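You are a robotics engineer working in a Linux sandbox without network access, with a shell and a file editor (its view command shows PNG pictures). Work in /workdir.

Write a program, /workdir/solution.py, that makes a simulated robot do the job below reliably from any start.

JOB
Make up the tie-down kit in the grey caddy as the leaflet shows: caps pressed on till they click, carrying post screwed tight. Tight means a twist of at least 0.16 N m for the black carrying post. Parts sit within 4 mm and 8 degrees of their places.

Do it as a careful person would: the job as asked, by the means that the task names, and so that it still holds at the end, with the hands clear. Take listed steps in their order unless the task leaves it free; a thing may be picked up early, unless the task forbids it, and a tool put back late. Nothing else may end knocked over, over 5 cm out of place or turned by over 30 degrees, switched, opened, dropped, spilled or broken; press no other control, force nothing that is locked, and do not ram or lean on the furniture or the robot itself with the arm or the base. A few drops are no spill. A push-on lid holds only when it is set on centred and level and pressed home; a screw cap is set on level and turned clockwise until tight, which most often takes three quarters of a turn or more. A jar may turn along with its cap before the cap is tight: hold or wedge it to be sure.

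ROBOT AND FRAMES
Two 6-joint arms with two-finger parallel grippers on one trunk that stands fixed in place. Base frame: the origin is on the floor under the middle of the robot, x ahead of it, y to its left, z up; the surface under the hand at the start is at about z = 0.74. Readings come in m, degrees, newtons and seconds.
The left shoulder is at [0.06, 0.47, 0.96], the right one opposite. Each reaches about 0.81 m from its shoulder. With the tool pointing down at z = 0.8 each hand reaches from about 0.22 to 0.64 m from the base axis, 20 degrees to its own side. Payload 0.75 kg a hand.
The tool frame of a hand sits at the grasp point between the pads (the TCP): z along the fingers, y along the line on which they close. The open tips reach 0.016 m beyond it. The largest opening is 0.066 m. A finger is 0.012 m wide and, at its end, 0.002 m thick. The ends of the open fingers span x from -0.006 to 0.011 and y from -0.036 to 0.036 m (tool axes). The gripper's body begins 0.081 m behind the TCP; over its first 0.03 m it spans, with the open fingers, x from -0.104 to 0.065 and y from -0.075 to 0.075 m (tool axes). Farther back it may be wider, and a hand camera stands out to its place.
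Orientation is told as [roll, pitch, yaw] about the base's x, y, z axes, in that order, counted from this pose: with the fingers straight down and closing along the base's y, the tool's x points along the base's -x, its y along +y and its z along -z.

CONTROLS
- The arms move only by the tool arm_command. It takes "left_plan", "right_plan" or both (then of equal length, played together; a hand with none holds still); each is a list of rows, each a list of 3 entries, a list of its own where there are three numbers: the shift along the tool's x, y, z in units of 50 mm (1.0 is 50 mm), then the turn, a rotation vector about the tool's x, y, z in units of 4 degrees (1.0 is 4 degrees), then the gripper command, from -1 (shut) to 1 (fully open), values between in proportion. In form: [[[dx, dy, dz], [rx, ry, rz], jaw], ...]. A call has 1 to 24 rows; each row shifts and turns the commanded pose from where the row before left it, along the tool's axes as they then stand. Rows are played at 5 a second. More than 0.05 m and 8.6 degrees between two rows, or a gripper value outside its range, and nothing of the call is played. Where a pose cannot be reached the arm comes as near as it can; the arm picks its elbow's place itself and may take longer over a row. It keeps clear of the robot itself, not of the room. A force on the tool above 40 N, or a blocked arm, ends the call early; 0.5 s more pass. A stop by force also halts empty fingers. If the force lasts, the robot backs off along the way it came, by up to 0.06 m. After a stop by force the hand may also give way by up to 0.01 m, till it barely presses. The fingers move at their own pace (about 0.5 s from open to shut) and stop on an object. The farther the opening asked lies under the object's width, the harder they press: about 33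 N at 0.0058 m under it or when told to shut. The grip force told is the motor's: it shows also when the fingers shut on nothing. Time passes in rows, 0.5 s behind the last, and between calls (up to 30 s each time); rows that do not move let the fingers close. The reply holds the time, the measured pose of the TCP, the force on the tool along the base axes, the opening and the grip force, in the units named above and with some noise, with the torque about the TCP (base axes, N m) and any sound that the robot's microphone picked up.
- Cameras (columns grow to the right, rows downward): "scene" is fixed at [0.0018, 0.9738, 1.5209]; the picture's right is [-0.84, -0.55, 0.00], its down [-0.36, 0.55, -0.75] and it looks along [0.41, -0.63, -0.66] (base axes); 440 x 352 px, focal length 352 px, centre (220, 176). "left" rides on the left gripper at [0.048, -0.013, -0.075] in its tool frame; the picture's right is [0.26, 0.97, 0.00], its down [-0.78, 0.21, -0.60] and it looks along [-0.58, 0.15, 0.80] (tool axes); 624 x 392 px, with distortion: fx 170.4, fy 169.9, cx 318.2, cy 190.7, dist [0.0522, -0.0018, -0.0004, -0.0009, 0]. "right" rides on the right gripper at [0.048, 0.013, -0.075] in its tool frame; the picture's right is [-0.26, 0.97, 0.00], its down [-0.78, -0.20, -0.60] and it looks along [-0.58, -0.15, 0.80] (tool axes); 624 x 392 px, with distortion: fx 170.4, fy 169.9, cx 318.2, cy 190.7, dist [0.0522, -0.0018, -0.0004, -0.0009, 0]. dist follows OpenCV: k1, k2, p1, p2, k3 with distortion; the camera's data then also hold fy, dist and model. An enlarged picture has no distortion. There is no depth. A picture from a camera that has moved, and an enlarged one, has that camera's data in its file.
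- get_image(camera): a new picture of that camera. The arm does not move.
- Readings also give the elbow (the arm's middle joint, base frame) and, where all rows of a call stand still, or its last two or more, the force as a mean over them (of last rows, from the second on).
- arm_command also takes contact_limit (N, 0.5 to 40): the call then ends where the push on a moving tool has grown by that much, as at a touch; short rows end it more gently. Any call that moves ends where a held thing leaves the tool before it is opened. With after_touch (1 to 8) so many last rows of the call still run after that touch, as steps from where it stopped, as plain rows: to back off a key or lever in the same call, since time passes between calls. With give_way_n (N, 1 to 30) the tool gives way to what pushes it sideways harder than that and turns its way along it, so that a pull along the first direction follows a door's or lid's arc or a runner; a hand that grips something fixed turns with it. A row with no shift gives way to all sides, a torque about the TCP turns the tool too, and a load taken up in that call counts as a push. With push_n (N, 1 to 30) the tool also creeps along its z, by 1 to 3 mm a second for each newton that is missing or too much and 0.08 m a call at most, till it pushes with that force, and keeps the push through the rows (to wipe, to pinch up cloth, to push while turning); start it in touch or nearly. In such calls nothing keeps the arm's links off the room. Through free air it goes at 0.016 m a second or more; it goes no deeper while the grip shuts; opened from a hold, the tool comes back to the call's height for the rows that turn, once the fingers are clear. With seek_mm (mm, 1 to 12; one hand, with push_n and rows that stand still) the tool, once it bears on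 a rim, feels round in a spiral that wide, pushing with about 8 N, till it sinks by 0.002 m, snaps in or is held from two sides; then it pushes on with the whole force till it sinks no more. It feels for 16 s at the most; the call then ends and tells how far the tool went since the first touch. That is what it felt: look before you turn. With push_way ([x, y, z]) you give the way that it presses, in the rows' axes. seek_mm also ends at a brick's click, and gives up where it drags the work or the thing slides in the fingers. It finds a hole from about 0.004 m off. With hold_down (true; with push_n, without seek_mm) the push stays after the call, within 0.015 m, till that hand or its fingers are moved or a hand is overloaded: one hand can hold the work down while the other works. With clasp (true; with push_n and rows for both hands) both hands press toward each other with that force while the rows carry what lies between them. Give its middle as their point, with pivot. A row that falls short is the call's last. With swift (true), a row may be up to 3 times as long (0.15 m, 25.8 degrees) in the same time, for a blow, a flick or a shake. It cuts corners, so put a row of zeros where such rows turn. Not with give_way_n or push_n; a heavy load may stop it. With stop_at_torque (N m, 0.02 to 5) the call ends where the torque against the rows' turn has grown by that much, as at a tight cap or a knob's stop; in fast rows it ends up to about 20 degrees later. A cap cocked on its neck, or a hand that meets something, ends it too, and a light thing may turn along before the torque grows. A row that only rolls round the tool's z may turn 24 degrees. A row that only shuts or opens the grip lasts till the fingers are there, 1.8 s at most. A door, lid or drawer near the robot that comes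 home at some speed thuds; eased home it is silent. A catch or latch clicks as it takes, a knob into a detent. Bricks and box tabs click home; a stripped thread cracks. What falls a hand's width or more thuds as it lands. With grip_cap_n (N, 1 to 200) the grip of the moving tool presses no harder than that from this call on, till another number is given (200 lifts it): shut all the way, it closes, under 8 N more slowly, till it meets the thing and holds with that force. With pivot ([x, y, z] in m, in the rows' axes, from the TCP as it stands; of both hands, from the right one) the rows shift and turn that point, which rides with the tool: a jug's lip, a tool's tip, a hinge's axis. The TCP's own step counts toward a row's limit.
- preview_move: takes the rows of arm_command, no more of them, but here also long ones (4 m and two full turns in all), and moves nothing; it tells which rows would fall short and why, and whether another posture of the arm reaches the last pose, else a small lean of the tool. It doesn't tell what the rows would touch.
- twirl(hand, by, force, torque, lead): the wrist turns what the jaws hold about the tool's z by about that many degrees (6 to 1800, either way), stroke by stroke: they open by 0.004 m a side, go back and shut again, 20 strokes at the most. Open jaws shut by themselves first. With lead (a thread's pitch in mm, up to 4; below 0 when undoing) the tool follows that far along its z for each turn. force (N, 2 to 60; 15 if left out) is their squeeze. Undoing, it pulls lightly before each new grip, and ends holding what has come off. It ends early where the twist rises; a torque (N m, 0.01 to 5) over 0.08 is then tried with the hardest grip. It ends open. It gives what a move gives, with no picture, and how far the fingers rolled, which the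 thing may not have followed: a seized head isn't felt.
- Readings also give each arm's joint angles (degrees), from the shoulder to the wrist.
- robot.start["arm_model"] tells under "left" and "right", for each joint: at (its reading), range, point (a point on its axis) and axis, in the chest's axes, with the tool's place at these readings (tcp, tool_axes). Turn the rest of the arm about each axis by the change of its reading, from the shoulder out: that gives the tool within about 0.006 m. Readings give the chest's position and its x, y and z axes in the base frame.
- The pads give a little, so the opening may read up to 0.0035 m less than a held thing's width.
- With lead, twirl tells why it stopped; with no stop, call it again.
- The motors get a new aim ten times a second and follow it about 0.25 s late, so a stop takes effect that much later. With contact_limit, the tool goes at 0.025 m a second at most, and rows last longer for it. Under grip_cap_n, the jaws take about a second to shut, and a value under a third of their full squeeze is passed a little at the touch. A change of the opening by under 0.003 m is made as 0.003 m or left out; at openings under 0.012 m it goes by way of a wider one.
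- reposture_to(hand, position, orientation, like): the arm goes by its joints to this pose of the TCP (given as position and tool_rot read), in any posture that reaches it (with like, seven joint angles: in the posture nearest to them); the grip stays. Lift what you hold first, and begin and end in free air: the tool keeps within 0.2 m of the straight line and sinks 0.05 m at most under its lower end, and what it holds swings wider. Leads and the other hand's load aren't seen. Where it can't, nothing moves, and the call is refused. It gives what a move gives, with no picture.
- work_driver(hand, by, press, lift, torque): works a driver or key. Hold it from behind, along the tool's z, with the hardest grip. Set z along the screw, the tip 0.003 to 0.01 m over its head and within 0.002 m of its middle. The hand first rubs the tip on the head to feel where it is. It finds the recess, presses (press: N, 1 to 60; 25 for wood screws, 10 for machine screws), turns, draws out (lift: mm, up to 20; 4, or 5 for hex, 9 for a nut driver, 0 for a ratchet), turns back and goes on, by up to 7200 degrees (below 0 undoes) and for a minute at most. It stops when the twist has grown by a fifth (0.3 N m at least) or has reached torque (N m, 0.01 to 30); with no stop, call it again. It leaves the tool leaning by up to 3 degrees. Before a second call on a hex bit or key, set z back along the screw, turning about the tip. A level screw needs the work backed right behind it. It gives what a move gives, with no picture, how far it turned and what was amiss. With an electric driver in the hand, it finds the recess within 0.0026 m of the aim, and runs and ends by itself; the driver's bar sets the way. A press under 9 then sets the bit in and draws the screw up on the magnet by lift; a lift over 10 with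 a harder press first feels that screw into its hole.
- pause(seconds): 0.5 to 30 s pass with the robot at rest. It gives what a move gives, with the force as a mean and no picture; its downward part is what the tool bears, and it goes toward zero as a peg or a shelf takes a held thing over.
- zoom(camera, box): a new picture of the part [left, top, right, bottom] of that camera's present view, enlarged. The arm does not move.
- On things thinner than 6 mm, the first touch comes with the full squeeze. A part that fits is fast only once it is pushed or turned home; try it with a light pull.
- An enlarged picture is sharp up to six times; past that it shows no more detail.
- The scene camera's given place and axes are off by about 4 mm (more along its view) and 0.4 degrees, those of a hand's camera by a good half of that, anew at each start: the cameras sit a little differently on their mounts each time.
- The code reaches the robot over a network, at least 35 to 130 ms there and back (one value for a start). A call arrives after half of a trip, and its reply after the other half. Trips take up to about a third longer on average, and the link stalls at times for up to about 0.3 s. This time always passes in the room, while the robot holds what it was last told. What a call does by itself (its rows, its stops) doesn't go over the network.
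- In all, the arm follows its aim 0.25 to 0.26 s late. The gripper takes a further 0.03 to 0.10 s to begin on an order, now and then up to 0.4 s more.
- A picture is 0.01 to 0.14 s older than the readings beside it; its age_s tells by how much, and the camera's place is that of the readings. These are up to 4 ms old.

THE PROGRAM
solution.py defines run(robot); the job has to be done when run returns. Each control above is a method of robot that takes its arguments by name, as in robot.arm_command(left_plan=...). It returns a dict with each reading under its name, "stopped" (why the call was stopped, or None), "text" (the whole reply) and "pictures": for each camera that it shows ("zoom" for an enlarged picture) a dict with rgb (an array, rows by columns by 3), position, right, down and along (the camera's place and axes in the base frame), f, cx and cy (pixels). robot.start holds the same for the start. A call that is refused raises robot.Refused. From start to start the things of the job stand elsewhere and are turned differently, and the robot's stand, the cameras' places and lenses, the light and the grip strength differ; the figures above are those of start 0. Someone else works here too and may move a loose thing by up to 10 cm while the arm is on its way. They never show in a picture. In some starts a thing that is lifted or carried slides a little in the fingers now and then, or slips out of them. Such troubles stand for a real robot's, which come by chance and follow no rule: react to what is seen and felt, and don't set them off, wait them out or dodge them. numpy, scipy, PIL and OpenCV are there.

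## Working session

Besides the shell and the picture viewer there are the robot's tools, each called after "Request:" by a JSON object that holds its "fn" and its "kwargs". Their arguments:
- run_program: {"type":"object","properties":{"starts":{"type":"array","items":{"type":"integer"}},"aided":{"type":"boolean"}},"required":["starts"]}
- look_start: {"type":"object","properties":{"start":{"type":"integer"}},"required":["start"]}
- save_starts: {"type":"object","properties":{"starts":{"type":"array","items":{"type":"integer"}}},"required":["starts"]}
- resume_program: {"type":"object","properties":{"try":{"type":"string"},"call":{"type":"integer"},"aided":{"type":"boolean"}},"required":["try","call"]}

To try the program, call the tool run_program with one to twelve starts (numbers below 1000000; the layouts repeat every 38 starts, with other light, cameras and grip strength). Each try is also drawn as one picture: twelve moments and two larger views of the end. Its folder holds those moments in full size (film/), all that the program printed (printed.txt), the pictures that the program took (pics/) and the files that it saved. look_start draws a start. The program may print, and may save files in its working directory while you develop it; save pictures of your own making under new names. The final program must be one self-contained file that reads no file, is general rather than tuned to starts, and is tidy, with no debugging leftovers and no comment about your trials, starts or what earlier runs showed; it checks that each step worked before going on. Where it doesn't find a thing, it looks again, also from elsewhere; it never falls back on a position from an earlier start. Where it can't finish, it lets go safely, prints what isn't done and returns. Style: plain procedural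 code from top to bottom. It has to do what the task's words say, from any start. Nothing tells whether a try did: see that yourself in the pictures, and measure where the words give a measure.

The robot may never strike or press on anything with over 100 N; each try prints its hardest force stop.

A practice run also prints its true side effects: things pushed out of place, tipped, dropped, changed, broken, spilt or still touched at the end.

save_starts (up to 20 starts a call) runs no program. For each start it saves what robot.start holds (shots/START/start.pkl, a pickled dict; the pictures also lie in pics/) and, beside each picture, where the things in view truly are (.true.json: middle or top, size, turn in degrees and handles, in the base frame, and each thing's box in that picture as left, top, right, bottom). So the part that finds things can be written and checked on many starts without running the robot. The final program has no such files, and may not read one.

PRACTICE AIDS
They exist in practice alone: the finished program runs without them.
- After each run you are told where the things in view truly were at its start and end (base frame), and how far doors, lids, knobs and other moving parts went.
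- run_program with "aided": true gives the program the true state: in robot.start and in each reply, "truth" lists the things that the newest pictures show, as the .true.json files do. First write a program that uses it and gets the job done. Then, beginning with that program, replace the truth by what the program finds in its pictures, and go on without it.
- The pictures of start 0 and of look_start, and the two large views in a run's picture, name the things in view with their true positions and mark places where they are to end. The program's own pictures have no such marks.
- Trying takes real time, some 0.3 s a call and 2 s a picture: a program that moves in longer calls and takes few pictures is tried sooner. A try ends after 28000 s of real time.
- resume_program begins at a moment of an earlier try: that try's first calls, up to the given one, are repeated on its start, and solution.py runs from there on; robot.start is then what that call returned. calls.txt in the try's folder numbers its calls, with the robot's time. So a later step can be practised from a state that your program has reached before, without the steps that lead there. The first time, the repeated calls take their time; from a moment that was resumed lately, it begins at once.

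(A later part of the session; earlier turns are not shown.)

```bash
cd /workdir; cat src/40_arm.py; cat src/70_do.py
```

```text
# ---------------------------------------------------------------- the arms

UPPER_ARM, FOREARM, HAND = np.hypot(0.3, 0.05955), 0.3, 0.1997
CRANK = np.arctan2(0.05955, 0.3)
LIMITS = np.array([[-150, 150], [-60, 69.3], [26, 168], [-80, 80], [10, 123], [-172, 172]]) * DEG
LAG_GAIN = np.array([0.1, 0.3, 0.1, 0.1, 0.25, 0.1])

cell = {}
arms = {hand: {} for hand in HANDS}


class Trouble(Exception):
    """A step has failed; it may be tried again."""


def shoulder(hand):
    return np.array([0.06, 0.47 * SIDE[hand], 0.96])


def forward(hand, q):
    """The tool's pose, as the motors read it, for joint angles."""
    q = np.moveaxis(q, -1, 0)
    return (shift(*shoulder(hand)) @ spin(2, q[0]) @ spin(1, q[1] + CRANK) @ shift(0, 0, UPPER_ARM)
            @ spin(1, q[2] - CRANK) @ shift(0, 0, FOREARM) @ spin(2, q[3]) @ spin(1, q[4]) @ spin(2, q[5])
            @ shift(0, 0, HAND))


def backward(hand, T):
    """The joint angles for one or many poses; out of reach, the elbow comes out straight."""
    x, y, z = np.moveaxis(T[..., :3, 3] - HAND * T[..., :3, 2] - shoulder(hand), -1, 0)
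    waist, far, slope = np.arctan2(y, x), np.sqrt(x * x + y * y + z * z), np.arctan2(np.hypot(x, y), z)
    upper = slope - np.arccos(np.clip((UPPER_ARM ** 2 + far ** 2 - FOREARM ** 2) / (2 * UPPER_ARM * far), -1, 1))
    fore = slope + np.arccos(np.clip((FOREARM ** 2 + far ** 2 - UPPER_ARM ** 2) / (2 * FOREARM * far), -1, 1))
    M = spin(1, -fore) @ spin(2, -waist) @ T
    return np.stack([waist, upper - CRANK, fore - upper + CRANK, np.arctan2(M[..., 1, 2], M[..., 0, 2]),
                     np.arccos(np.clip(M[..., 2, 2], -1, 1)), np.arctan2(M[..., 2, 1], -M[..., 2, 0])], -1)


def true_tool(hand, q, errors=None):
    """Where the tool truly is. An arm's errors are a shift of its base, six joint offsets and a tool offset."""
    e = arms[hand]["errors"] if errors is None else errors
    return shift(*e[:3]) @ forward(hand, q + e[3:9]) @ nudge(e[9:])


def joints_for(hand, T):
    e = arms[hand]["errors"]
    return backward(hand, shift(*-e[:3]) @ T @ inv(nudge(e[9:]))) - e[3:9]


def tool(hand):
    return true_tool(hand, arms[hand]["q"])


def leeway(q):
    """The angle by which the joints keep within their limits."""
    return np.minimum(q - LIMITS[:, 0], LIMITS[:, 1] - q).min(-1)


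def within_limits(q):
    return np.clip(q, LIMITS[:, 0] - 0.6 * DEG, LIMITS[:, 1] + 0.6 * DEG)


def take_readings(reply):
    cell["heard"] += reply.get("heard", "")
    for hand in HANDS:
        if hand + "_position" in reply:
            T = shift(*reply[hand + "_position"])
            T[:3, :3] = Rotation.from_euler("xyz", reply[hand + "_tool_rot"], degrees=True).as_matrix()
            arms[hand].update(q=backward(hand, T @ DOWN), gap=reply[hand + "_finger_gap"],
                              borne=reply[hand + "_force"][2], twist=reply[hand + "_ft_torque"][2])
    return reply


def resync(hand, q=None):
    """Commands joint angles outright, by default those that the arm has, so that the command is known again."""
    q = arms[hand]["aim"] = arms[hand]["q"] if q is None else q
    T = forward(hand, q)
    like = np.insert(q * [-SIDE[hand], 1, 1, -SIDE[hand], 1, -SIDE[hand]], 2, 0) / DEG
    angles = Rotation.from_matrix((T @ DOWN)[:3, :3]).as_euler("xyz", degrees=True)
    with suppress(cell["robot"].Refused):
        take_readings(cell["robot"].reposture_to(hand=hand, position=list(T[:3, 3]), orientation=list(angles), like=list(like)))


def command(hand, aims, **options):
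    """Plays a list of commanded joint angles as rows. Returns why that was stopped, or None."""
    arm, rows = arms[hand], []
    jaw = float(np.clip(2 * arm["asked"] / OPEN - 1, -1, 1))
    for aim in aims:
        whole = offset(forward(hand, arm["aim"]), forward(hand, aim))
        pieces = int(max(norm(whole[:3]) / 0.048, norm(whole[3:]) / (8.3 * DEG))) + 1
        poses = forward(hand, np.linspace(arm["aim"], aim, pieces + 1))
        rows += [[list(step[:3] / 0.05), list(step[3:] / (4 * DEG)), jaw] for step in map(offset, poses, poses[1:])]
        arm["aim"] = aim
    for first in range(0, len(rows), 24):
        stopped = take_readings(cell["robot"].arm_command(**{hand + "_plan": rows[first:first + 24]}, **options))["stopped"]
        if stopped:
            resync(hand)
            return stopped
    return None


def lag(hand, q):
    """Reading minus command for joints that come to rest after a move backward (row 0) and forward (row 1)."""
    reach = norm(apply(forward(hand, q), np.array([0, 0, -0.1]))[:2] - shoulder(hand)[:2])
    usual = [[0.15, 0.3 + 4.9 * reach, 0.75, 0.1, 0.25, 0.2], [-0.15, 1.55 * reach - 0.45, -0.1, -0.05, -0.2, -0.2]]
    return np.array(usual) * DEG + arms[hand]["lag"]


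def follow(hand, path, gap=None, **options):
    """Leads the joints through a list of angles, with each command ahead by what friction and weight take off it.

    Only a stop that the options ask for may end it sooner without Trouble.
    """
    arm = arms[hand]
    arm["asked"] = arm["asked"] if gap is None else gap
    start = reached = arm["q"]
    aims, ways = [], np.zeros(6, int)
    for q in within_limits(np.array(path)):
        moving = np.abs(q - reached) > 0.06 * DEG
        ways = np.where(moving, q > reached, ways)
        reached = np.where(moving, q, reached)
        aims.append(np.where(reached != start, q - lag(hand, q)[ways, range(6)], arm["aim"]))
    stopped = command(hand, aims, **options)
    if stopped and (not options or "left the tool" in stopped):
        raise Trouble(f"the {hand} arm was {stopped}")
    if not options:
        surprise = arm["q"] - arm["aim"] - lag(hand, arm["q"])[ways, range(6)]
        arm["lag"][ways, range(6)] += LAG_GAIN * np.clip(surprise, -0.5 * DEG, 0.5 * DEG) * (reached != start)


def eased(length):
    """Fractions of a way that takes this many rows at full speed, with a soft start and a soft end."""
    n = int(length * 1.3) + 2
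    speed = np.minimum(1, np.minimum(np.arange(n) + 1, (n - np.arange(n) - 0.6) * 0.7) / 2)
    return np.cumsum(speed) / speed.sum()


def line(hand, A, B, step=0.03):
    """Joint angles along the straight way between two poses of the tool."""
    d = offset(A, B)
    fractions = eased(max(norm(d[:3]) / step, norm(d[3:]) / (7 * DEG)))
    return list(joints_for(hand, np.array([A @ nudge(d * t) for t in fractions])))


def sweep(hand, a, b):
    """Joint angles along the even way between two postures."""
    far = norm(forward(hand, a)[:3, 3] - forward(hand, b)[:3, 3])
    return [a + (b - a) * t for t in eased(max(far / 0.035, np.abs(b - a).max() / (7.5 * DEG)))]


def move(hand, goal, gap=None, step=0.03, **options):
    follow(hand, line(hand, tool(hand), goal, step), gap, **options)


def align(hand, goal, within):
    """Moves to a pose a little lower, and puts the tool right again while the readings show it too far aside."""
    move(hand, goal, step=0.008)
    for _ in range(2):
        if apart(tool(hand), goal) > within:
            move(hand, raised(goal, min(0, tool(hand)[2, 3] - goal[2, 3]) - 0.5 * MM))


def lower(hand, goal):
    """Goes straight down to a pose, or till something bears the tool."""
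    for stops in range(8):
        before = tool(hand)[2, 3] - goal[2, 3]
        move(hand, raised(goal, max(0, before - 0.02)), step=0.005, contact_limit=12)
        after = tool(hand)[2, 3] - goal[2, 3]
        if after < 1.5 * MM or stops and after > before - 2 * MM:
            break


def roll(hand, angle, pace):
    """Turns only the last joint, to this angle and by so much a row."""
    q = arms[hand]["q"]
    follow(hand, [np.r_[q[:5], a] for a in np.linspace(q[5], angle, int(abs(angle - q[5]) / pace) + 2)[1:]])


def wind(hand, rows, pace, **options):
    """Pushes lightly with the shut hand while it rolls clockwise by so much a row. Returns whether nothing stopped it."""
    plan = [[[0, 0, 0], [0, 0, pace / (4 * DEG)], -1]] * rows
    return not take_readings(cell["robot"].arm_command(**{hand + "_plan": plan}, push_n=8, **options))["stopped"]


def bear_down(hand, touch):
    """Presses down ever harder, till a snap is heard; each step also takes back what the joints have given sideways."""
    arm = arms[hand]
    for _ in range(30):
        if "snap" in cell["heard"] or arm["borne"] > 36 or tool(hand)[2, 3] < touch[2, 3] - 10 * MM:
            return
        goal = raised(touch, tool(hand)[2, 3] - touch[2, 3] - 1.2 * MM)
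        if command(hand, [arm["aim"] + 0.8 * (joints_for(hand, goal) - arm["q"])]):
            return


def stay(hand, rows=1, gap=None):
    """Lets the arm come to rest, or the fingers move."""
    follow(hand, [arms[hand]["q"]] * rows, gap)

# ---------------------------------------------------------------- getting about and looking round

VIEWS = {"left": ((-20, 0.3, -15, 0), (10, 0.3, -15, 0), (10, 0.3, -15, 45), (10, 0.3, 0, 30), (0, 0.4, 10, 0),
                  (0, 0.55, 20, 0), (-15, 0.55, 20, 0), (-60, 0.55, 20, -90), (-45, 0.4, 10, 0),
                  (-45, 0.42, -15, 135), (-5, 0.38, -15, 155)),
         "right": ((-20, 0.3, -15, 0), (-30, 0.3, -15, -45), (-45, 0.3, -15, -45), (-60, 0.5, 15, 45),
                   (-50, 0.55, 20, 0), (-40, 0.5, 15, 45), (-35, 0.5, 15, 0), (-45, 0.42, -15, -135), (-5, 0.38, -15, -155))}


def posture(hand, outward, radius, tilt, turn=0, z=1.0):
    """A pose of the tool in its arm's plane; the angles are in degrees."""
    x, y, _ = shoulder(hand)
    return (flat(x, y, z, outward * SIDE[hand] * DEG) @ shift(radius, 0, 0)
            @ spin(1, -tilt * DEG) @ DOWN @ spin(2, turn * DEG))


def swing(hand, goal, gap=None):
    """Goes by the joints to a pose high above the table, from another one."""
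    arms[hand]["parked"] = False
    follow(hand, sweep(hand, arms[hand]["q"], joints_for(hand, goal)), gap)


def routes(hand, start, goal):
    """Ways between two poses of the tool: by the joints, or turning about one axis either way round; also bent aside."""
    t = np.linspace(0, 1, 41)[:, None]
    a, b = (within_limits(joints_for(hand, T)) for T in (start, goal))
    ways = [true_tool(hand, a + (b - a) * t)]
    turn = Rotation.from_matrix(goal[:3, :3] @ start[:3, :3].T).as_rotvec()
    for whole in (turn, turn * (1 - 2 * np.pi / (norm(turn) + 1e-9))):
        ways.append(start + (goal - start) * t[..., None])
        ways[-1][:, :3, :3] = Rotation.from_rotvec(whole * t).as_matrix() @ start[:3, :3]
    for aside in np.vstack([np.zeros(3), ring(0, 0, 0, 70, 8), ring(0, 0, 0, 140, 8)]):
        for way in ways:
            poses = way.copy()
            poses[:, :3, 3] += aside * np.sin(np.pi * t)
            yield poses


def travel(hand, goal, gap=None):
    """Takes the hand to a pose, over all that stands in the way. A load is carried slowly, level and low."""
    arm, start = arms[hand], tool(hand)
    load, points = arm["load"], HAND_POINTS + OPENING * max(arm["gap"], gap or 0)
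    if load:
        points = np.vstack([points, apply(load["held"], POINTS[load["kind"]][::len(POINTS[load["kind"]]) // 40 + 1])])
    margin, step, slope = (0.014, 0.022, 1.0) if load else (0.03, 0.035, 0.6)
    best = (np.inf,)
    for poses in routes(hand, start, goal):
        X = placed(poses, points)
        lift = (TABLE + height_at("around", X) + margin - X[..., 2]).max(1)
        needed = poses[:, 2, 3] + (lift if load else np.maximum(lift, 0))
        needed[[0, -1]] = np.maximum(needed, poses[:, 2, 3])[[0, -1]]
        way = np.cumsum(np.r_[0, norm(np.diff(X[..., :2], axis=0), axis=2).mean(1)])
        poses[:, 2, 3] = (needed - slope * np.clip(np.abs(way - way[:, None]) - 0.01, 0, None)).max(1)
        wanted = joints_for(hand, poses)
        q = within_limits(wanted)
        tools = true_tool(hand, q)
        X = placed(tools, points)
        rows = np.maximum(norm(np.diff(poses[:, :3, 3], axis=0), axis=1) / step, np.abs(np.diff(q, axis=0)).max(1) / (7.5 * DEG))
        risk = 1 + 8 * overhang(X)
        if load:
            carried = poses @ load["held"]
            risk += ((X[..., 2].min(1) - TABLE) / 0.03 + 1.5 * over_caddy(carried[:, :3, 3], 0.02)
                     + lean_of(load["kind"], carried) / (20 * DEG))
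        grazes = (X[..., 2] - TABLE < height_at("around", X) + margin / 2).any(1) | (off_robot(tools) < 3 * MM)
        cost = rows @ risk[1:] + 500 * grazes.sum() + 300 * np.abs(q - wanted).max() + 1000 * (rows.max() > 4)
        if cost < best[0]:
            best = cost, poses, q, np.cumsum(np.r_[0, rows + 1e-6])
    _, poses, q, run = best
    across = list(np.stack([np.interp(eased(run[-1]) * run[-1], run, angles) for angles in q.T], 1))
    up, down = (line(hand, A, B, step) if norm(A - B) > 2 * MM else [] for A, B in ((start, poses[0]), (poses[-1], goal)))
    arm["parked"] = False
    follow(hand, up + across + down, gap)
    resync(hand, arm["aim"])


def park(hand):
    if not arms[hand]["parked"]:
        (travel if "heights" in cell else swing)(hand, posture(hand, -5, 0.25, 0, 0, 1.03))
        arms[hand]["parked"] = True


def clear_way_for(hand):
    park(HANDS[1 - HANDS.index(hand)])


def look_round(hand):
    """Wide pictures from high above this hand's half of the table."""
    clear_way_for(hand)
    pics = []
    for view in VIEWS[hand]:
        (travel if "heights" in cell else swing)(hand, posture(hand, *view), OPEN)
        stay(hand)
        pics.append(look(hand))
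        if "mat" not in arms[hand]:
            arms[hand]["tips"].append(look(hand, tool(hand)[:3, 3], 2.2))
    if "mat" not in arms[hand]:
        arms[hand]["mat"] = mat_colour(pics)
        calibrate_fingers(arms[hand]["tips"])
    return pics


def learn_from(pic):
    """Learns from a picture that should show the caddy; returns whether it shows that the caddy isn't there."""
    if share_in_view(pic, caddy_pose()) < 0.3:
        return False
    T, found, info = sight_caddy(pic, caddy_pose(), True)
    return not (found > 0.55 and learn(pic, T, info))


def calibrate(hand):
    """Looks at the caddy from postures like those of the work, to learn how far off this arm's readings are."""
    clear_way_for(hand)
    for aside, short, tilt, turn in ((0, 0.1, 0, 0), (8, 0.04, 0, 60), (-8, 0.04, 0, -60), (0, 0.12, 30, 0), (0, 0.16, 15, 0)):
        middle = caddy_pose()[:3, 3]
        x, y = middle[:2] - shoulder(hand)[:2]
        outward = (np.arctan2(y, x) / DEG - aside) * SIDE[hand]
        radius = min(np.hypot(x, y) - short, 0.52 + 0.004 * tilt)
        goal = posture(hand, outward, radius, tilt, turn, np.clip(0.71 + 0.75 * (np.hypot(x, y) - radius), 0.88, 1.0))
        if costs(hand, goal[None], OPEN)[0] < 5:
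            travel(hand, goal)
            stay(hand)
            if learn_from(look(hand, middle, 1.3)) and learn_from(look(hand)):
                find_caddy(hand)


def survey():
    """Finds the caddy, the loose parts and the bare table."""
    pics = look_round("right") + look_round("left")
    if not locate_caddy(pics):
        raise Trouble("the caddy wasn't found")
    for pic in pics:
        learn_from(pic)
    for hand in HANDS:
        if not arms[hand].get("calibrated"):
            map_table(pics)
            draw_heights()
            calibrate(hand)
            arms[hand]["calibrated"] = True
    map_table(pics)
    loose[:] = doubtful[:] = []
    note_parts(pics)
    for kind, pose in [("caddy", caddy_pose())] + [(part["kind"], part["pose"]) for part in loose]:
        clear_ground(kind, pose)
    cell["was bare"] = cell["bare"] | cell.get("was bare", False)
    return pics


def clear_ground(kind, pose):
    """Ground that a known thing covers or hides isn't unknown."""
    hull = cv2.convexHull(np.round((apply(pose, POINTS[kind])[:, :2] - ORIGIN) / GRID)[:, ::-1].astype(np.int32))
    cell["bare"] |= (grown(cv2.fillConvexPoly(np.zeros_like(cell["table"]), hull, 1), 5) & cell["table"]) > 0


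def look_near(hand, place, count=3):
    """Wide pictures from above a place of the table: the clearest view first, and then from well apart."""
    clear_way_for(hand)
    arm = arms[hand]
    x, y = place[:2] - shoulder(hand)[:2]
    far = np.hypot(x, y)
    views = np.array([posture(hand, (np.arctan2(y, x) + aside / far) / DEG * SIDE[hand], np.clip(far - short, 0.22, 0.56),
                              np.clip((far - 0.45) * 100, 0, 25), turn, 0.92)
                      for short in (0.12, 0.04, -0.03, -0.09) for aside in (-0.07, 0, 0.07) for turn in (-45, 0, 45)])
    worth = -np.minimum(costs(hand, views, OPEN), 20) - 3 * norm(views[:, :2, 3] - place[:2], axis=1)
    round_about = place + np.vstack([ring(0, 0, 0, r) for r in (10, 30, 60, 100)])[None]
    for n, q in enumerate(joints_for(hand, views)):
        view = dict(arm["lens"], hand=hand, q=q, gap=arm["gap"] if arm["load"] else OPEN, load=arm["load"])
        worth[n] += 8 * lifted(view, hidden(view) == 0, round_about).mean()
    pics = []
    for _ in range(count):
        view = views[worth.argmax()]
        travel(hand, view, None if arm["load"] else OPEN)
        stay(hand)
        pics.append(look(hand))
        worth -= 30 * np.clip(0.12 - norm(views[:, :2, 3] - view[:2, 3], axis=1), 0, None)
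    return pics


def find_caddy(hand):
    """Finds the caddy again after it has been moved."""
    before = caddy_pose()
    if not locate_caddy(look_near(hand, before[:3, 3])):
        raise Trouble("the caddy wasn't found")
    clear_ground("caddy", caddy_pose())
    draw_heights()
```

```bash
cd /workdir; cat src/60_plan.py
```

```text
# ---------------------------------------------------------------- room for the hands, and the choice of grasps

PINCH = np.array([3, 0, 12]) * MM
TIP = np.array([[-4, 0, 16], [10, 0, 16]]) * MM
TILTS = (0, 10, 20, 28, 35, 42, 49, 56)
STEEP = TILTS[3:]
BLOCKED = 100.0


def grasps(x, y, z, toe, yaws, width, cost=0.0, tilts=TILTS, final=True):
    """Ways to pinch a point of a part, with the fingertips no lower than toe; the tool leans about the closing line.

    A grasp that isn't final only serves to bring the part to a better place on the table.
    """
    found = []
    for yaw in yaws:
        for tilt in sorted({sign * tilt for tilt in tilts for sign in (-1, 1)}):
            G = flat(x * MM, y * MM, z * MM, yaw * DEG) @ spin(1, tilt * DEG) @ DOWN @ shift(*-PINCH)
            G = raised(G, max(0, toe * MM - apply(G, TIP)[:, 2].min()))
            found.append({"pose": G, "width": width * MM, "cost": cost, "final": final, "play": (2.5 if width < 10 else 4.5) * MM})
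    return found


GRASPS = {
    "buckle": (grasps(0, 11, 7, 2.5, (90, -90), 34) + grasps(0, -5, 7, 2.5, (90, -90), 34, 1.0)
               + grasps(12, 0, 6, 2, (0, 180), 46, 2.0) + grasps(-12, 0, 6, 2, (0, 180), 46, 2.0)
               + grasps(0, 0, 7, 2.5, (65, 115, -65, -115), 38, 8.0, STEEP, False)),
    "hook": (grasps(-5, -4.2, 4, 0.7, (-28, 152), 8) + grasps(-11, -1, 4, 0.7, (-28, 152), 8, 0.1)
             + grasps(25.5, 0, 4, 0.7, (0, 180, 18, 198), 44, 1.2) + grasps(-34, 0, 4, 0.7, (15, 195, 45, 225), 28, 7.0)
             + [grasp for a in (-20, 10, 35) for grasp in grasps(25.5 + 18 * np.cos(a * DEG), 18 * np.sin(a * DEG), 4, 0.7,
                                                                 (a + 90, a - 90), 8.5, 3.0, STEEP, False)]),
    "blue": grasps(0, 0, 11, 5, (0,), 54),
    "yellow": grasps(0, 0, 11, 5, (0,), 54),
    "cap": grasps(0, 0, 7, 2.5, (0,), 30),
    "guard": (grasps(-4, 19, 33, 26, (180,), 4) + grasps(19, -4, 33, 26, (-90,), 4)
              + grasps(-4, 19, 33, 26, (0,), 4, 1.2) + grasps(19, -4, 33, 26, (90,), 4, 1.2)
              + grasps(-4, 19, 33, 26, (155, 205, 25, -25), 6, 8.0, STEEP, False)
              + grasps(19, -4, 33, 26, (-65, -115, 65, 115), 6, 8.0, STEEP, False)),
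    "post": (grasps(-3, 0, 87, 0, (0,), 39.5, 0.0, (0,))
             + grasps(0, 0, 90, 0, (0,), 39.5, 0.0, (20, 30, 38, 45, 52, 60, 75, 90, 105, 120, 135), False)),
    "caddy": [grasp for side in (-1, 1) for along in np.linspace(-1, 1, 9)
              for grasp in grasps(105 * along, 98 * side, 18, 11, (0, 180), 4, 0.0, TILTS[:5])
              + grasps(158 * side, 48 * along, 18, 11, (90, -90), 4, 0.0, TILTS[:5])],
}
TURNS = {kind: spin(2, np.arange(0, 360, 15 if kind in ROUND + ("post",) else 360) * DEG) for kind in GRASPS}


def lowest_tip(T):
    """Where the shut fingertips of a tool in this pose first touch a level top."""
    tips = apply(T, TIP)
    return tips[tips[:, 2] < tips[:, 2].min() + 1.5 * MM].mean(0)


def wide_gap(width):
    return np.minimum(OPEN, width + 13 * MM)


def easy_gap(width):
    return np.maximum(width + 5 * MM, 14 * MM)


def hand_outline():
    """Points on the underside of a shut hand, in the tool frame, and which way each moves as the fingers open."""
    fingers = [(x, side * y, 16 - back, side)
               for back in (0, 4, 8, 13, 19, 26, 34, 43, 58, 84) for side in (-1, 1)
               for x in np.linspace(max(-22, -4 - 0.31 * back), min(27, 10 + 0.25 * back), 4)
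               for y in (min(0.09 * back, 5), min(27, 2 + 0.43 * back))]
    body = [(x, y, z, 0) for x0, x1, half, z in ((-22, 22, 75, -81), (35, 65, 28, -74), (-104, -40, 36, -100), (-104, -104, 36, -150))
            for x in np.linspace(x0, x1, 5) for y in np.linspace(-half, half, half // 6)]
    points = np.unique(np.array(fingers + body), axis=0)
    return points[:, :3] * MM, points[:, 3:] * [0, 0.5, 0]


HAND_POINTS, OPENING = hand_outline()
BODY = HAND_POINTS[:, 2] < -0.05

# Balls round the hand and the wrist (x, y, z, radius), with the margin that the robot keeps to itself.
BALLS = np.array([(x, side * y, z, r) for side in (-1, 1) for x, y, z, r in (
    (2, 33, 10, 21), (0, 31, -29, 41), (0, 40, -85, 53), (60, 14, -88, 22), (-104, 17, -115, 25), (0, 10, -145, 50), (0, 0, -195, 52))]) * MM


def off_robot(poses):
    """By how much a hand in each of these poses keeps clear of the arms' base plate and of their feet."""
    x, y, z = np.moveaxis(placed(poses, BALLS[:, :3]), -1, 0)
    plate = norm(np.maximum([x - 0.165, z - 0.83], 0), axis=0)
    feet = norm(np.maximum([x - 0.152, np.abs(np.abs(y) - 0.47) - 0.07, z - 0.92], 0), axis=0)
    return (np.minimum(plate, feet) - BALLS[:, 3]).min(-1)


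def draw_heights(skip=None):
    """Maps, to the millimetre, how high the known things stand, and how deep each place lies in unknown ground."""
    caddy = caddy_pose()
    pieces = [(apply(pose, solid), 1) for kind, pose in [("caddy", caddy)] + in_caddy(caddy) for solid in SOLIDS[kind]]
    pieces += [(apply(part["pose"], POINTS[part["kind"]]), 7) for part in loose + doubtful if part is not skip]
    heights = np.kron(cell["bin"], np.full((4, 4), BIN_HEIGHT, np.float32))
    for points, margin in sorted(pieces, key=lambda piece: piece[0][:, 2].max()):
        hull = cv2.convexHull(np.round((points[:, :2] - ORIGIN) / MM)[:, ::-1].astype(np.int32))
        cv2.fillConvexPoly(heights, hull, points[:, 2].max() - TABLE)
        cv2.polylines(heights, [hull], True, points[:, 2].max() - TABLE, margin)
    heights[:168] = 0.09
    cell["heights"] = heights
    cell["near"] = cv2.dilate(heights, cv2.getStructuringElement(cv2.MORPH_ELLIPSE, (9, 9)))
    cell["unknown"] = cv2.distanceTransform((~cell["bare"]).astype(np.uint8), cv2.DIST_L2, 3) * GRID
    unseen = np.kron(cell["unknown"] > 0.01, np.ones((4, 4), np.float32))
    cell["around"] = cv2.dilate(np.maximum(heights, 0.05 * unseen), np.ones((37, 37), np.uint8))


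def height_at(name, points):
    index = np.clip(np.round((points[..., :2] - ORIGIN) / MM).astype(int), 0, [999, 1999])
    return cell[name][index[..., 0], index[..., 1]]


def overhang(X):
    """A cost for reaching over ground that was never seen bare; the robot's own side of the table is known."""
    depth = map_value("unknown", X) * (X[..., 0] > 0.24)
    slack = np.clip((X[..., 2] - TABLE - 0.07) * 0.3, 0, None) + 0.005
    return (np.clip(depth - slack, 0, None).max(-1) / 0.02) ** 1.5


def nearness(X):
    """A cost for a hand whose outline X comes near things; BLOCKED where it would touch them."""
    over = X[..., 2] - TABLE - BODY * 0.006
    return (BLOCKED * (over < height_at("heights", X) - 0.0005).any(-1)
            + np.minimum((over < height_at("near", X) - 0.003).sum(-1) * 0.2, 1.5)
            + 0.5 * (over < height_at("around", X) + 0.005)[:, BODY].any(-1) + overhang(X))


def costs(hand, poses, gap):
    """How awkward it is to have the tool in each of these poses, with the fingers so far apart."""
    ok = (np.abs(poses[..., 2, 1]) < 0.12) & (poses[..., 2, 2] < -0.25)
    q = joints_for(hand, poses[ok])
    room = np.minimum(leeway(q), leeway(joints_for(hand, raised(poses[ok], 0.04))))
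    ok[ok] = room > 0
    q, room, poses, gaps = q[room > 0], room[room > 0], poses[ok], np.broadcast_to(gap, ok.shape)[ok]
    near = [nearness(placed(poses[n:n + 300], HAND_POINTS + OPENING * gaps[n:n + 300, None, None]))
            for n in range(0, len(poses) + 1, 300)]
    clear = np.minimum(off_robot(poses), off_robot(lookout(poses)))
    result = np.full(ok.shape, BLOCKED)
    result[ok] = (np.concatenate(near) + (np.arccos(np.clip(-poses[:, 2, 2], -1, 1)) / (35 * DEG)) ** 2
                  + np.where(clear < 0, BLOCKED, np.clip(2 - clear / 0.008, 0, None))
                  + np.clip(1 - room / (20 * DEG), 0, 1) ** 2 * 1.5 + 0.05 * q[:, 5] ** 2)
    return result


def can_be_at(hand, T):
    """Whether the arm reaches a pose about, with the hand's body clear of the table, the things and the robot."""
    body = apply(T, HAND_POINTS[BODY])
    clear = off_robot(T) > -3 * MM and (body[:, 2] - TABLE > height_at("heights", body) + 3 * MM).all()
    return clear and leeway(joints_for(hand, T)) > -2.5 * DEG


def lookout(tools):
    """Where a hand looks from before it grasps."""
    return raised(tools @ shift(0, 0, -0.03), 0.018)


def poised(hand, tools):
    """Whether the hand stands about at the lookout of each of these grasps."""
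    D = inv(tool(hand)) @ lookout(tools)
    return (norm(D[..., :3, 3], axis=-1) < 0.025) & (np.trace(D, axis1=-2, axis2=-1) > 2 + 2 * np.cos(25 * DEG))


def grasp_costs(kind, poses, gap, detour=0.0):
    """The costs by pose of the part, hand, grasp and turn of a round part; detour is that of a hand that isn't poised."""
    held, width, cost = (np.array([[grasp[key]] for grasp in GRASPS[kind]]) for key in ("pose", "width", "cost"))
    tools = np.array(poses)[:, None, None] @ TURNS[kind] @ held
    return np.stack([costs(hand, tools, gap(width)) + cost / 2 + detour * ~poised(hand, tools) for hand in HANDS], 1)


def chosen(kind, cost):
    """The hand and the grasp for the least of the costs by hand, grasp and turn."""
    h, g, t = np.unravel_index(cost.argmin(), cost.shape)
    return HANDS[h], dict(GRASPS[kind][g], pose=TURNS[kind][t] @ GRASPS[kind][g]["pose"])


def free_spots():
    """Bare places of the table where a part may be set down in between: in the reach of both hands, and of each alone."""
    taken = ~cell["bare"] | (cell["near"][::4, ::4] > 0)
    room = cv2.distanceTransform((~taken).astype(np.uint8), cv2.DIST_L2, 5) * GRID
    free, spots = (room > 0.052) & (PLACES[..., 0] < 0.62), []
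    for near in [(0.3, 0.0)] * 9 + [(0.4, 0.45), (0.4, 0.2), (0.4, -0.25)] * 3:
        if free.any():
            worth = np.minimum(room, 0.085) - 0.15 * norm(PLACES - near, axis=2) + free
            spots.append(PLACES.reshape(-1, 2)[worth.argmax()])
            free &= norm(PLACES - spots[-1], axis=2) > 0.05 + 0.15 * abs(spots[-1][1])
    return spots


def best_stop(kind, holds, near):
    """Lays a part on the bare table as upright as may be. Each way to hold it is a cost, a hand and a grasp.

    Returns the best way with its whole cost, and the part's pose on the table.
    """
    tilts = np.arange(-72, 73, 3) * DEG
    tools = spin(1, tilts) @ DOWN
    lowest, ways = placed(tools, HAND_POINTS)[..., 2].min(1), []
    for cost, hand, grasp in holds:
        poses = tools @ inv(grasp["pose"])
        lean = lean_of(kind, poses) / DEG
        guess = cost + np.where(lean < TIPPING[kind], lean / 8, 14 + lean / 10)
        for n in np.flatnonzero(placed(poses, POINTS[kind])[..., 2].min(1) < lowest + 2 * MM):
            ways.append((guess[n] + (tilts[n] / (35 * DEG)) ** 2, guess[n], hand, grasp, poses[n]))
    turns = np.array([flat(x, y, TABLE, yaw) for x, y in free_spots() for yaw in np.arange(0, 360, 30) * DEG])
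    best = (BLOCKED, HANDS[0], None, None)
    for _, cost, hand, grasp, pose in sorted(ways, key=lambda way: way[0])[:60 * bool(len(turns))]:
        stops = turns @ grounded(kind, pose)
        total = cost + costs(hand, raised(stops @ grasp["pose"], 2 * MM), easy_gap(grasp["width"]))
        total += 3 * norm(stops[:, :2, 3] - near[:2], axis=1)
        if total.min() < best[0]:
            best = (total.min(), hand, grasp, stops[total.argmin()])
    return best


def plan_rescue(part, detour):
    """As plan, for a part that lies tipped, in the caddy or far off: it is pinched across any line that is about level."""
    kind, pose = part["kind"], part["pose"]
    slides = np.array([(0, 0, 0)] + [(-10, 0, -5), (10, 0, -5)] * (kind == "guard")) * MM
    lines = [(apply(turn @ grasp["pose"], PINCH + slide), (turn @ grasp["pose"])[:3, 1], grasp["width"], grasp["cost"] + slide.any())
             for grasp in GRASPS[kind] if grasp["pose"][2, 2] < -0.999 for turn in TURNS[kind][:12] for slide in slides]
    if kind != "post":
        lines += [(point * [1, 1, 0] + MIDDLES[kind] * [0, 0, 1], np.eye(3)[2], 2 * MIDDLES[kind][2], 2.0) for point, *_ in lines[:1]]
    floor, found = FLOOR * over_caddy(centre(kind, pose), -0.005), []
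    for point, way, width, cost in lines:
        x, y, z = apply(raised(pose, -TABLE), point) / MM
        way = pose[:3, :3] @ way
        for skew in (0, -15, 15, -30, 30) * int(abs(way[2]) < 0.55):
            yaw = np.arctan2(way[1], way[0]) / DEG + skew
            found += grasps(x, y, z - 1, floor + 0.7, (yaw - 90, yaw + 90), width / MM + 3 + 10 * abs(way[2]) + abs(skew) / 10,
                            cost + 6 * abs(way[2]) + abs(skew) / 4, TILTS + (63,))
    tools = raised(np.array([grasp["pose"] for grasp in found]).reshape(-1, 4, 4), TABLE)
    gaps = wide_gap(np.array([grasp["width"] for grasp in found]))
    holds = [(cost + grasp["cost"], hand, dict(grasp, pose=inv(pose) @ T, play=0.03)) for hand in HANDS
             for cost, grasp, T in zip(costs(hand, tools, gaps) + detour * ~poised(hand, tools), found, tools) if cost < BLOCKED]
    return best_stop(kind, sorted(holds, key=lambda hold: hold[0])[:300], pose[:3, 3])


def plan_drag(part, detour):
    """As plan, for a flat part that is too far off or under the plate's lip: the shut fingertips press on it and drag it."""
    kind, pose = part["kind"], part["pose"]
    tops = np.vstack([solid.mean(0) + (solid - solid.mean(0)) * (kind != "hook") * 0.72 for solid in SOLIDS[kind]])
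    tops = tops[np.unique(np.round(tops[:, :2] / 0.01), axis=0, return_index=True)[1]]
    spots = apply(pose, tops * [1, 1, 0] + MIDDLES[kind] * [0, 0, 2])
    leans = [grasp["pose"] for grasp in grasps(0, 0, 0, 0, range(0, 360, 15), 0, 0.0, (20, 35, 49, 56, 60))]
    tools = np.array([shift(*spot - lowest_tip(T)) @ T for spot in spots for T in leans])
    cost = np.array([costs(hand, tools, 0.0) + detour * ~poised(hand, tools) for hand in HANDS])
    h, n = np.unravel_index(cost.argmin(), cost.shape)
    ways = np.array([shift(*way) for mm in (30, 55) for way in ring(0, 0, 0, mm, 16)])
    bumps = (height_at("heights", placed(ways @ pose, POINTS[kind])) > 0).mean(1)
    after = costs(HANDS[h], ways @ tools[n], 0.0) + 200 * bumps + grasp_costs(kind, ways @ pose, wide_gap).min((1, 2, 3)) / 2
    return cost.min() + 8, HANDS[h], {"pose": inv(pose) @ tools[n], "width": 0.0}, ways[after.argmin()] @ pose


def plan(part, seat, detour=0.0):
    """The next leg of a part's way to its seat: the cost of the whole way, the hand, the tool's pose on the part
    and the part's pose on the table at the end of this leg (None where it goes straight to its seat)."""
    kind = part["kind"]
    draw_heights(skip=part)
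    if part["stray"]:
        return plan_rescue(part, detour)
    take = grasp_costs(kind, [part["pose"]], wide_gap, detour)[0]
    finish = grasp_costs(kind, [caddy_pose() @ seat], easy_gap)[0].min(-1)
    finish[:, [not grasp["final"] for grasp in GRASPS[kind]]] = BLOCKED
    onward, stop = finish, None
    if (take.min(-1) + finish).min() > 3:
        yaws = np.arange(0, 360, 360 if kind in ROUND else 20) * DEG
        stops = [flat(x, y, TABLE, yaw) @ rest for x, y in free_spots() for rest in RESTS[kind]
                 for yaw in (yaws[:1] if kind == "post" and rest[2, 2] > 0.9 else yaws)]
        if stops:
            there = grasp_costs(kind, stops, wide_gap).min(-1)
            via = np.full_like(finish, BLOCKED)
            for _ in range(2):
                ways = there + (there + np.minimum(finish, via)).min((1, 2), keepdims=True) + 2.5
                via = ways.min(0)
            if (take.min(-1) + via).min() < (take.min(-1) + finish).min():
                onward, stop = via, ways.argmin(0)
    total = take + onward[..., None]
    if finish.min() >= BLOCKED:
        raise Trouble(f"the {kind}'s seat is out of reach")
    if total.min() >= BLOCKED:
        rescue, under_lip = plan_rescue(part, detour), centre(kind, part["pose"])[0] < LIP + 0.04
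        return rescue if kind in ("guard", "post") or rescue[0] < BLOCKED and not under_lip else plan_drag(part, detour)
    return total.min(), *chosen(kind, total), None if stop is None else stops[stop.flat[total.min(-1).argmin()]]
```

```bash
cd /workdir; grep -n "^def " src/50_see.py; sed -n '/^def misses/,$p' src/50_see.py | head -260
```

```text
17:def given_pose(pic):
23:def look(hand, point=None, zoom=1.0):
39:def camera(pic):
43:def hidden(pic, things=(), with_load=True):
54:def screened(pic, kind, T):
65:def in_caddy(caddy):
69:def all_pixels(rows, columns):
73:def behind_plate(pic):
80:def mat_shades(pic):
92:def colours(pic):
107:def mat_colour(pics):
112:def lifted(pic, mask, points):
119:def on_table(pic, u, height=0.0):
125:def votes(pics, colour, height=0.0):
136:def calibrate_fingers(pics):
149:def caddy_pose():
154:def over_caddy(place, margin=0.0):
158:def doubt_caddy(mm, degrees):
162:def expected_caddy(pic, x):
170:def learn(pic, T, info):
188:def sight_caddy(pic, pose, rough, things=()):
203:def share_in_view(pic, caddy):
210:def right_way_round(pic, T):
217:def locate_caddy(pics):
246:def centre(kind, pose):
250:def grounded(kind, pose):
256:def lying(kind):
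263:def tumbled(kind):
270:def lean_of(kind, poses):
278:def set_aside_known(pic, stray=None):
290:def alike(kind, other):
294:def match(pic, place, kind, poses, reach=20):
323:def recognise(pic, place, kinds, poses=None, reach=20):
334:def recheck(pic, part, reach):
340:def grain(pic, place):
347:def patches(pic, kind, known):
356:def gap_between(part, other):
360:def in_sight(pic, part):
364:def in_plate(part):
370:def parts_in(pic):
382:def misses(kind, place):
387:def support(part, pics):
397:def overlap(part, other):
406:def missing(kind):
412:def forget(part):
416:def note_parts(pics):
437:def tumbled_at(pics, place, kind, before):
456:def find_stray(pics, kind, before, enough):
476:def slot_ahead(pic, T):
487:def fit_buckle(pic, near, cover, sigma):
498:def laid_flat(kind, pose):
506:def shows_underside(pic, kind, T):
514:def facets(kind):
519:def guess_pose(pic, place, kind, poses):
527:def fit_lying(pic, kind, pose):
543:def measure(pic, part):
568:def inspect(hand, part):
587:def map_value(name, points):
592:def large_patches(mask):
598:def map_table(pics):
def misses(kind, place):
    """The poses near a place in which a part of this kind was reached for in vain."""
    return [part["pose"] for part in cell["misses"] if part["kind"] == kind and norm(centre(kind, part["pose"]) - place) < 0.03]


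def support(part, pics):
    """How well the pictures that show a part's place agree with it, the nearer ones first."""
    place, weights, scores = centre(part["kind"], part["pose"]), [0.02], [part["score"]]
    for pic in pics:
        if in_sight(pic, part) and grain(pic, place) < 0.003:
            weights.append((0.3 / norm(place - camera(pic)[:3, 3])) ** 4)
            scores.append(recheck(pic, part, 7)[0])
    return np.average(scores, weights=weights) * 0.8 ** len(misses(part["kind"], place))


def overlap(part, other):
    """Whether two parts of much the same colour can't both be where they seem to be."""
    if not alike(part["kind"], other["kind"]):
        return False
    hulls = [cv2.convexHull(apply(p["pose"], POINTS[p["kind"]])[:, :2].astype(np.float32) / MM) for p in (part, other)]
    shared = cv2.intersectConvexConvex(*hulls)[0] / min(map(cv2.contourArea, hulls))
    return shared > 0.3 or gap_between(part, other) < 0.04


def missing(kind):
    """How many parts of a kind are neither in the caddy, nor in a hand, nor known to lie somewhere."""
    known = [part["kind"] for part in loose] + [arms[hand]["load"]["kind"] for hand in HANDS if arms[hand]["load"]]
    return sum(wanted == kind for wanted, _ in SEATS[len(seated):]) - known.count(kind)


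def forget(part):
    loose[:] = [other for other in loose if other is not part]


def note_parts(pics):
    """Renews the list of loose parts with what these pictures show.

    It holds no more of a kind than the kit needs; the rest is doubtful, and the hands only keep clear of it.
    """
    for pic in pics:
        set_aside_known(pic)
    candidates = [part for pic in pics for part in parts_in(pic)] + loose + doubtful
    for part in candidates:
        part["score"] = support(part, pics)
    candidates.sort(key=lambda part: -part["score"])
    loose[:] = doubtful[:] = []
    for part in candidates:
        if part["score"] > 0.35 and missing(part["kind"]) > 0 and not any(overlap(part, other) for other in loose):
            loose.append(part)
    for part in candidates:
        likely = part["score"] > (0.45 if part["kind"] == "guard" else 0.55) and not part["stray"]
        if likely and not any(overlap(part, other) for other in loose + doubtful):
            doubtful.append(part)


def tumbled_at(pics, place, kind, before):
    """The score and the pose of a part that lies any way up near a place; before is its pose when last seen."""
    poses = np.array(tumbled(kind))
    axes, propped = poses[:, :3, 2], over_caddy(place, 0.035) or any(apart(shift(*place), part["pose"]) < 0.06 for part in loose)
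    prior = 0.02 * axes @ before[:3, 2] - 3 * placed(poses, MIDDLES[kind][None])[:, 0, 2]
    prior -= prior.max() + 0.12 * (np.abs(np.abs(axes[:, 2]) - 0.5) < 0.49) * (not propped)
    prior -= 0.06 * sum(np.abs(axes @ pose[:3, 2]) > 0.9 for pose in misses(kind, place))
    likely = np.argsort(-match(pics[0], place, kind, poses)[0] - prior)[:250]
    scores, sights = map(np.array, zip(*[match(pic, place, kind, poses[likely]) for pic in pics]))
    best = (scores.mean(0) + prior[likely]).argmax()
    across = [np.eye(3) - np.outer(sight, sight) / (sight @ sight) for sight in sights[:, best]]
    lenses = [camera(pic)[:3, 3] for pic in pics]
    meet = np.linalg.solve(sum(across) + 0.001 * np.eye(3), sum(map(np.dot, across, lenses)) + 0.001 * place)
    floor = FLOOR * MM * over_caddy(meet, -0.005)
    height = meet[2] - place[2] if meet[2] - place[2] > floor + 6 * MM else floor
    scatter = max(norm(A @ (meet - lens)) for A, lens in zip(across, lenses))
    return scores[:, best].mean() - 10 * scatter, shift(*meet[:2], TABLE + height) @ poses[likely[best]]


def find_stray(pics, kind, before, enough):
    """Searches for a part that may have fallen, also in the caddy, and adds it to the loose parts."""
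    found, tried = [], []
    for pic in pics:
        set_aside_known(pic, kind)
    places = [place for pic in pics for place in patches(pic, "lever" if kind == "buckle" else kind, loose)]
    for place in sorted(places, key=lambda place: norm(place - before[:3, 3]) + 0.3 * (not map_value("was bare", place))):
        views = [pic for pic in pics if lifted(pic, hidden(pic) == 0, place + ring(0, 0, 0, 15)[None]).mean() > 0.8]
        if len(tried) < 8 and len(views) > 1 and all(norm(place - other) > 0.03 for other in tried):
            tried.append(place)
            score, pose = tumbled_at(sorted(views, key=lambda pic: grain(pic, place))[:3], place, kind, before)
            score -= 0.15 * (not map_value("was bare", centre(kind, pose)))
            ready = np.sin(lean_of(kind, pose)) < 0.3 and not over_caddy(centre(kind, pose), 0.012)
            part = {"kind": kind, "pose": laid_flat(kind, pose) if ready else pose, "score": score, "stray": not ready}
            if score > enough and all(gap_between(part, other) > 0.02 for other in loose if alike(kind, other["kind"])):
                found.append(part)
    if found and missing(kind) > 0:
        loose.append(max(found, key=lambda part: part["score"]))


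def slot_ahead(pic, T):
    """Above 0 where a buckle fitted at T lies the right way round: its slot's end differs in colour from the lever."""
    ends = []
    for y in (0, 15, -15):
        points = np.array([[(x, y + along, 12) for x in range(-8, 9, 2)] for along in range(-4, 5)]) * MM
        r, g, b = np.log(sample(pic["smooth"], pixels(pic, apply(T, points))).reshape(-1, 3).T + 8)
        ends.append(np.stack([3 * (r - g), 3 * (b - g), g], 1))
    lever = np.median(ends[0], 0)
    return norm(ends[1] - lever, axis=1).mean() - norm(ends[2] - lever, axis=1).mean()


def fit_buckle(pic, near, cover, sigma):
    """Fits a buckle on the mat, turned any way, by its outline, its bright bars and its dark lever."""
    shifts, fits = grid(1.5 * MM, *[(near[:3, axis], -0.012, 0.012) for axis in (0, 1)]), []
    for start in scan(pic, "buckle top", near @ spin(2, np.arange(0, 360, 10) * DEG), shifts, cover, 2.0)[:4]:
        for way in fit(pic, "buckle top", start, cover, sigma, (6, 4, 2.5))[0] @ spin(2, np.array([0, np.pi])):
            T, found, _ = fit(pic, "buckle", way, cover, sigma / [2, 2, 1, 1, 1, 2], (4, 2.5, 2))
            others = sum(fit(pic, kind, T, cover, spread(0.7, 0.5), (3, 2))[1] for kind in ("buckle top", "lever"))
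            fits.append((found + others + 0.3 * slot_ahead(pic, T), T, found))
    return max(fits, key=lambda result: result[0])[1:]


def laid_flat(kind, pose):
    """The nearest pose in which the part rests on the table."""
    rest = max(RESTS[kind], key=lambda rest: rest[2, :3] @ pose[2, :3])
    turn = (pose @ inv(rest))[:2, :2]
    level = flat(0, 0, TABLE, np.arctan2(turn[1, 0] - turn[0, 1], turn[0, 0] + turn[1, 1])) @ rest
    return shift(*(centre(kind, pose) - centre(kind, level))[:2], 0) @ level


def shows_underside(pic, kind, T):
    """Whether a cap fitted at T shows its hole, or a buckle a bright plate instead of its dark lever."""
    spots = {"cap": (ring(0, 0, 14.5, 2, 8), ring(0, 0, 14.5, 9, 16)),
             "buckle": (ring(0, -3, 12.5, 6, 12), np.vstack([rect(0, 0, 13.7, 15.1, y) for y in (3, 9, 15)]))}[kind]
    inner, outer = (np.median(sample(pic["smooth"], pixels(pic, apply(T, points))[None]).sum(-1)) for points in spots)
    return (inner < 0.72 * outer) == (kind == "cap")


def facets(kind):
    """The turns about its axis that change a part's outline, though they don't matter."""
    return spin(2, np.array([0, 15, 30] if kind == "post" else [0]) * DEG)


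def guess_pose(pic, place, kind, poses):
    """The score and the pose of the best match near a place, and once more from there if that is some way off."""
    score, _, pose = recognise(pic, place, [kind], poses)
    if score > 0.2 and norm(centre(kind, pose) - place) > 0.02:
        score, _, pose = recognise(pic, centre(kind, pose), [kind], poses)
    return score, pose


def fit_lying(pic, kind, pose):
    """Fits a part that rests on the table at about this pose; returns it in the camera's frame, and the share found."""
    view, cover = inv(camera(pic)), hidden(pic) | pic["plate"]
    sigma = np.r_[5 * MM, 5 * MM, 1.5 * MM, 0.5 * DEG, 0.5 * DEG, 8 * DEG]
    if kind == "buckle":
        return fit_buckle(pic, view @ pose, cover, sigma)
    kind = "guard top" if kind == "guard" else kind
    middle, starts = shift(*centre(kind, pose)), [view @ pose]
    if kind == "post":
        poses = view @ middle @ spin(2, np.arange(-9, 10, 3) * DEG) @ inv(middle) @ pose
        shifts = grid(1.5 * MM, *[(view[:3, axis], -0.024, 0.024) for axis in (0, 1)])
        starts += scan(pic, kind, poses, shifts, cover, 2.5)[:1]
    return best_fit(fit(pic, kind, start @ turn, cover, sigma, (10, 7, 4, 2.5, 2), inv(pose @ turn) @ middle)
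                    for start in starts for turn in facets(kind))[:2]


def measure(pic, part):
    """Renews a part that should rest on the table by its edges. Returns its pose as this hand sees it, or None."""
    kind, poses, results = part["kind"], lying(part["kind"]), []
    looks = {"guard": [("guard top", poses), (kind, poses)], "post": [(kind, poses[:1]), (kind, poses[1:])],
             "hook": [(kind, poses + [grounded("hook", pose @ FLIPS["hook"]) for pose in lying("hook")])]}
    set_aside_known(pic)
    pic["shared"] = 0.8 * (kind == "post")
    for shape, ways in looks.get(kind, [(kind, poses)]):
        score, pose = guess_pose(pic, centre(shape, part["pose"]), shape, ways)
        if score > 0.35 and (kind != "buckle" or score > recognise(pic, centre(kind, pose), PLAIN)[0] - 0.08):
            results.append((score, *fit_lying(pic, kind, pose)))
    if not results:
        return None
    _, T, found = max(results, key=lambda result: result[0] + 2.5 * result[2])
    score = max(result[0] for result in results)
    if kind in ("buckle", "cap") and kind in cell["fallen"] and score > 0.55 and shows_underside(pic, kind, T):
        T, found = T @ FLIPS[kind], max(found, score)
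    if found < {"cap": 0.5, "post": 0.52, "guard": 0.15}.get(kind, 0.25) or score + found < 0.9:
        return None
    pose = camera(pic) @ T
    stray = pose[2, 2] < -0.5
    part.update(pose=pose if stray else laid_flat(kind, pose), score=max(score, found), stray=stray)
    return raised(part["pose"], (centre(kind, pose) - centre(kind, part["pose"]))[2])


def inspect(hand, part):
    """A loose part's pose as this hand finds it in a close picture; None if it isn't where it was.

    A stray is found by its outline alone, and so is a part whose edges have failed to show several times.
    """
    place = centre(part["kind"], part["pose"])
    pic = look(hand, place, 1.9)
    if not part["stray"]:
        pose = measure(pic, part)
        if pose is not None or len(misses(part["kind"], place)) < 2:
            return pose
    set_aside_known(pic, part["kind"])
    score, pose = recheck(pic, part, 10)
    if score < (0.35 if part["stray"] else 0.55):
        return None
    part.update(pose=pose, stray=True)
    return pose


def map_value(name, points):
    index = np.clip(np.round((points[..., :2] - ORIGIN) / GRID).astype(int), 0, np.array(PLACES.shape[:2]) - 1)
    return cell[name][index[..., 0], index[..., 1]]


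def large_patches(mask):
    mask = cv2.morphologyEx(mask.astype(np.uint8), cv2.MORPH_OPEN, np.ones((3, 3), np.uint8))
    _, labels, stats, _ = cv2.connectedComponentsWithStats(mask)
    return (stats[labels, 4] > 300) & (labels > 0)


def map_table(pics):
    """The table is the hull of the bare mat. What stands on it is in the hands' way, also the blue bin's wide rim."""
    cell["bare"] = large_patches(votes(pics, "mat")[1] > 0.8)
    hull = cv2.convexHull(cv2.findNonZero(cell["bare"].astype(np.uint8)))
    cell["table"] = cv2.fillConvexPoly(np.zeros(PLACES.shape[:2], np.uint8), hull, 1)
    shown, blue = votes(pics, "blue", BIN_HEIGHT - 0.015)
    cell["bin"] = grown(large_patches((shown > 1.5) & (blue > 0.7 * shown) & ~cell["bare"]).astype(np.uint8), 5)
```

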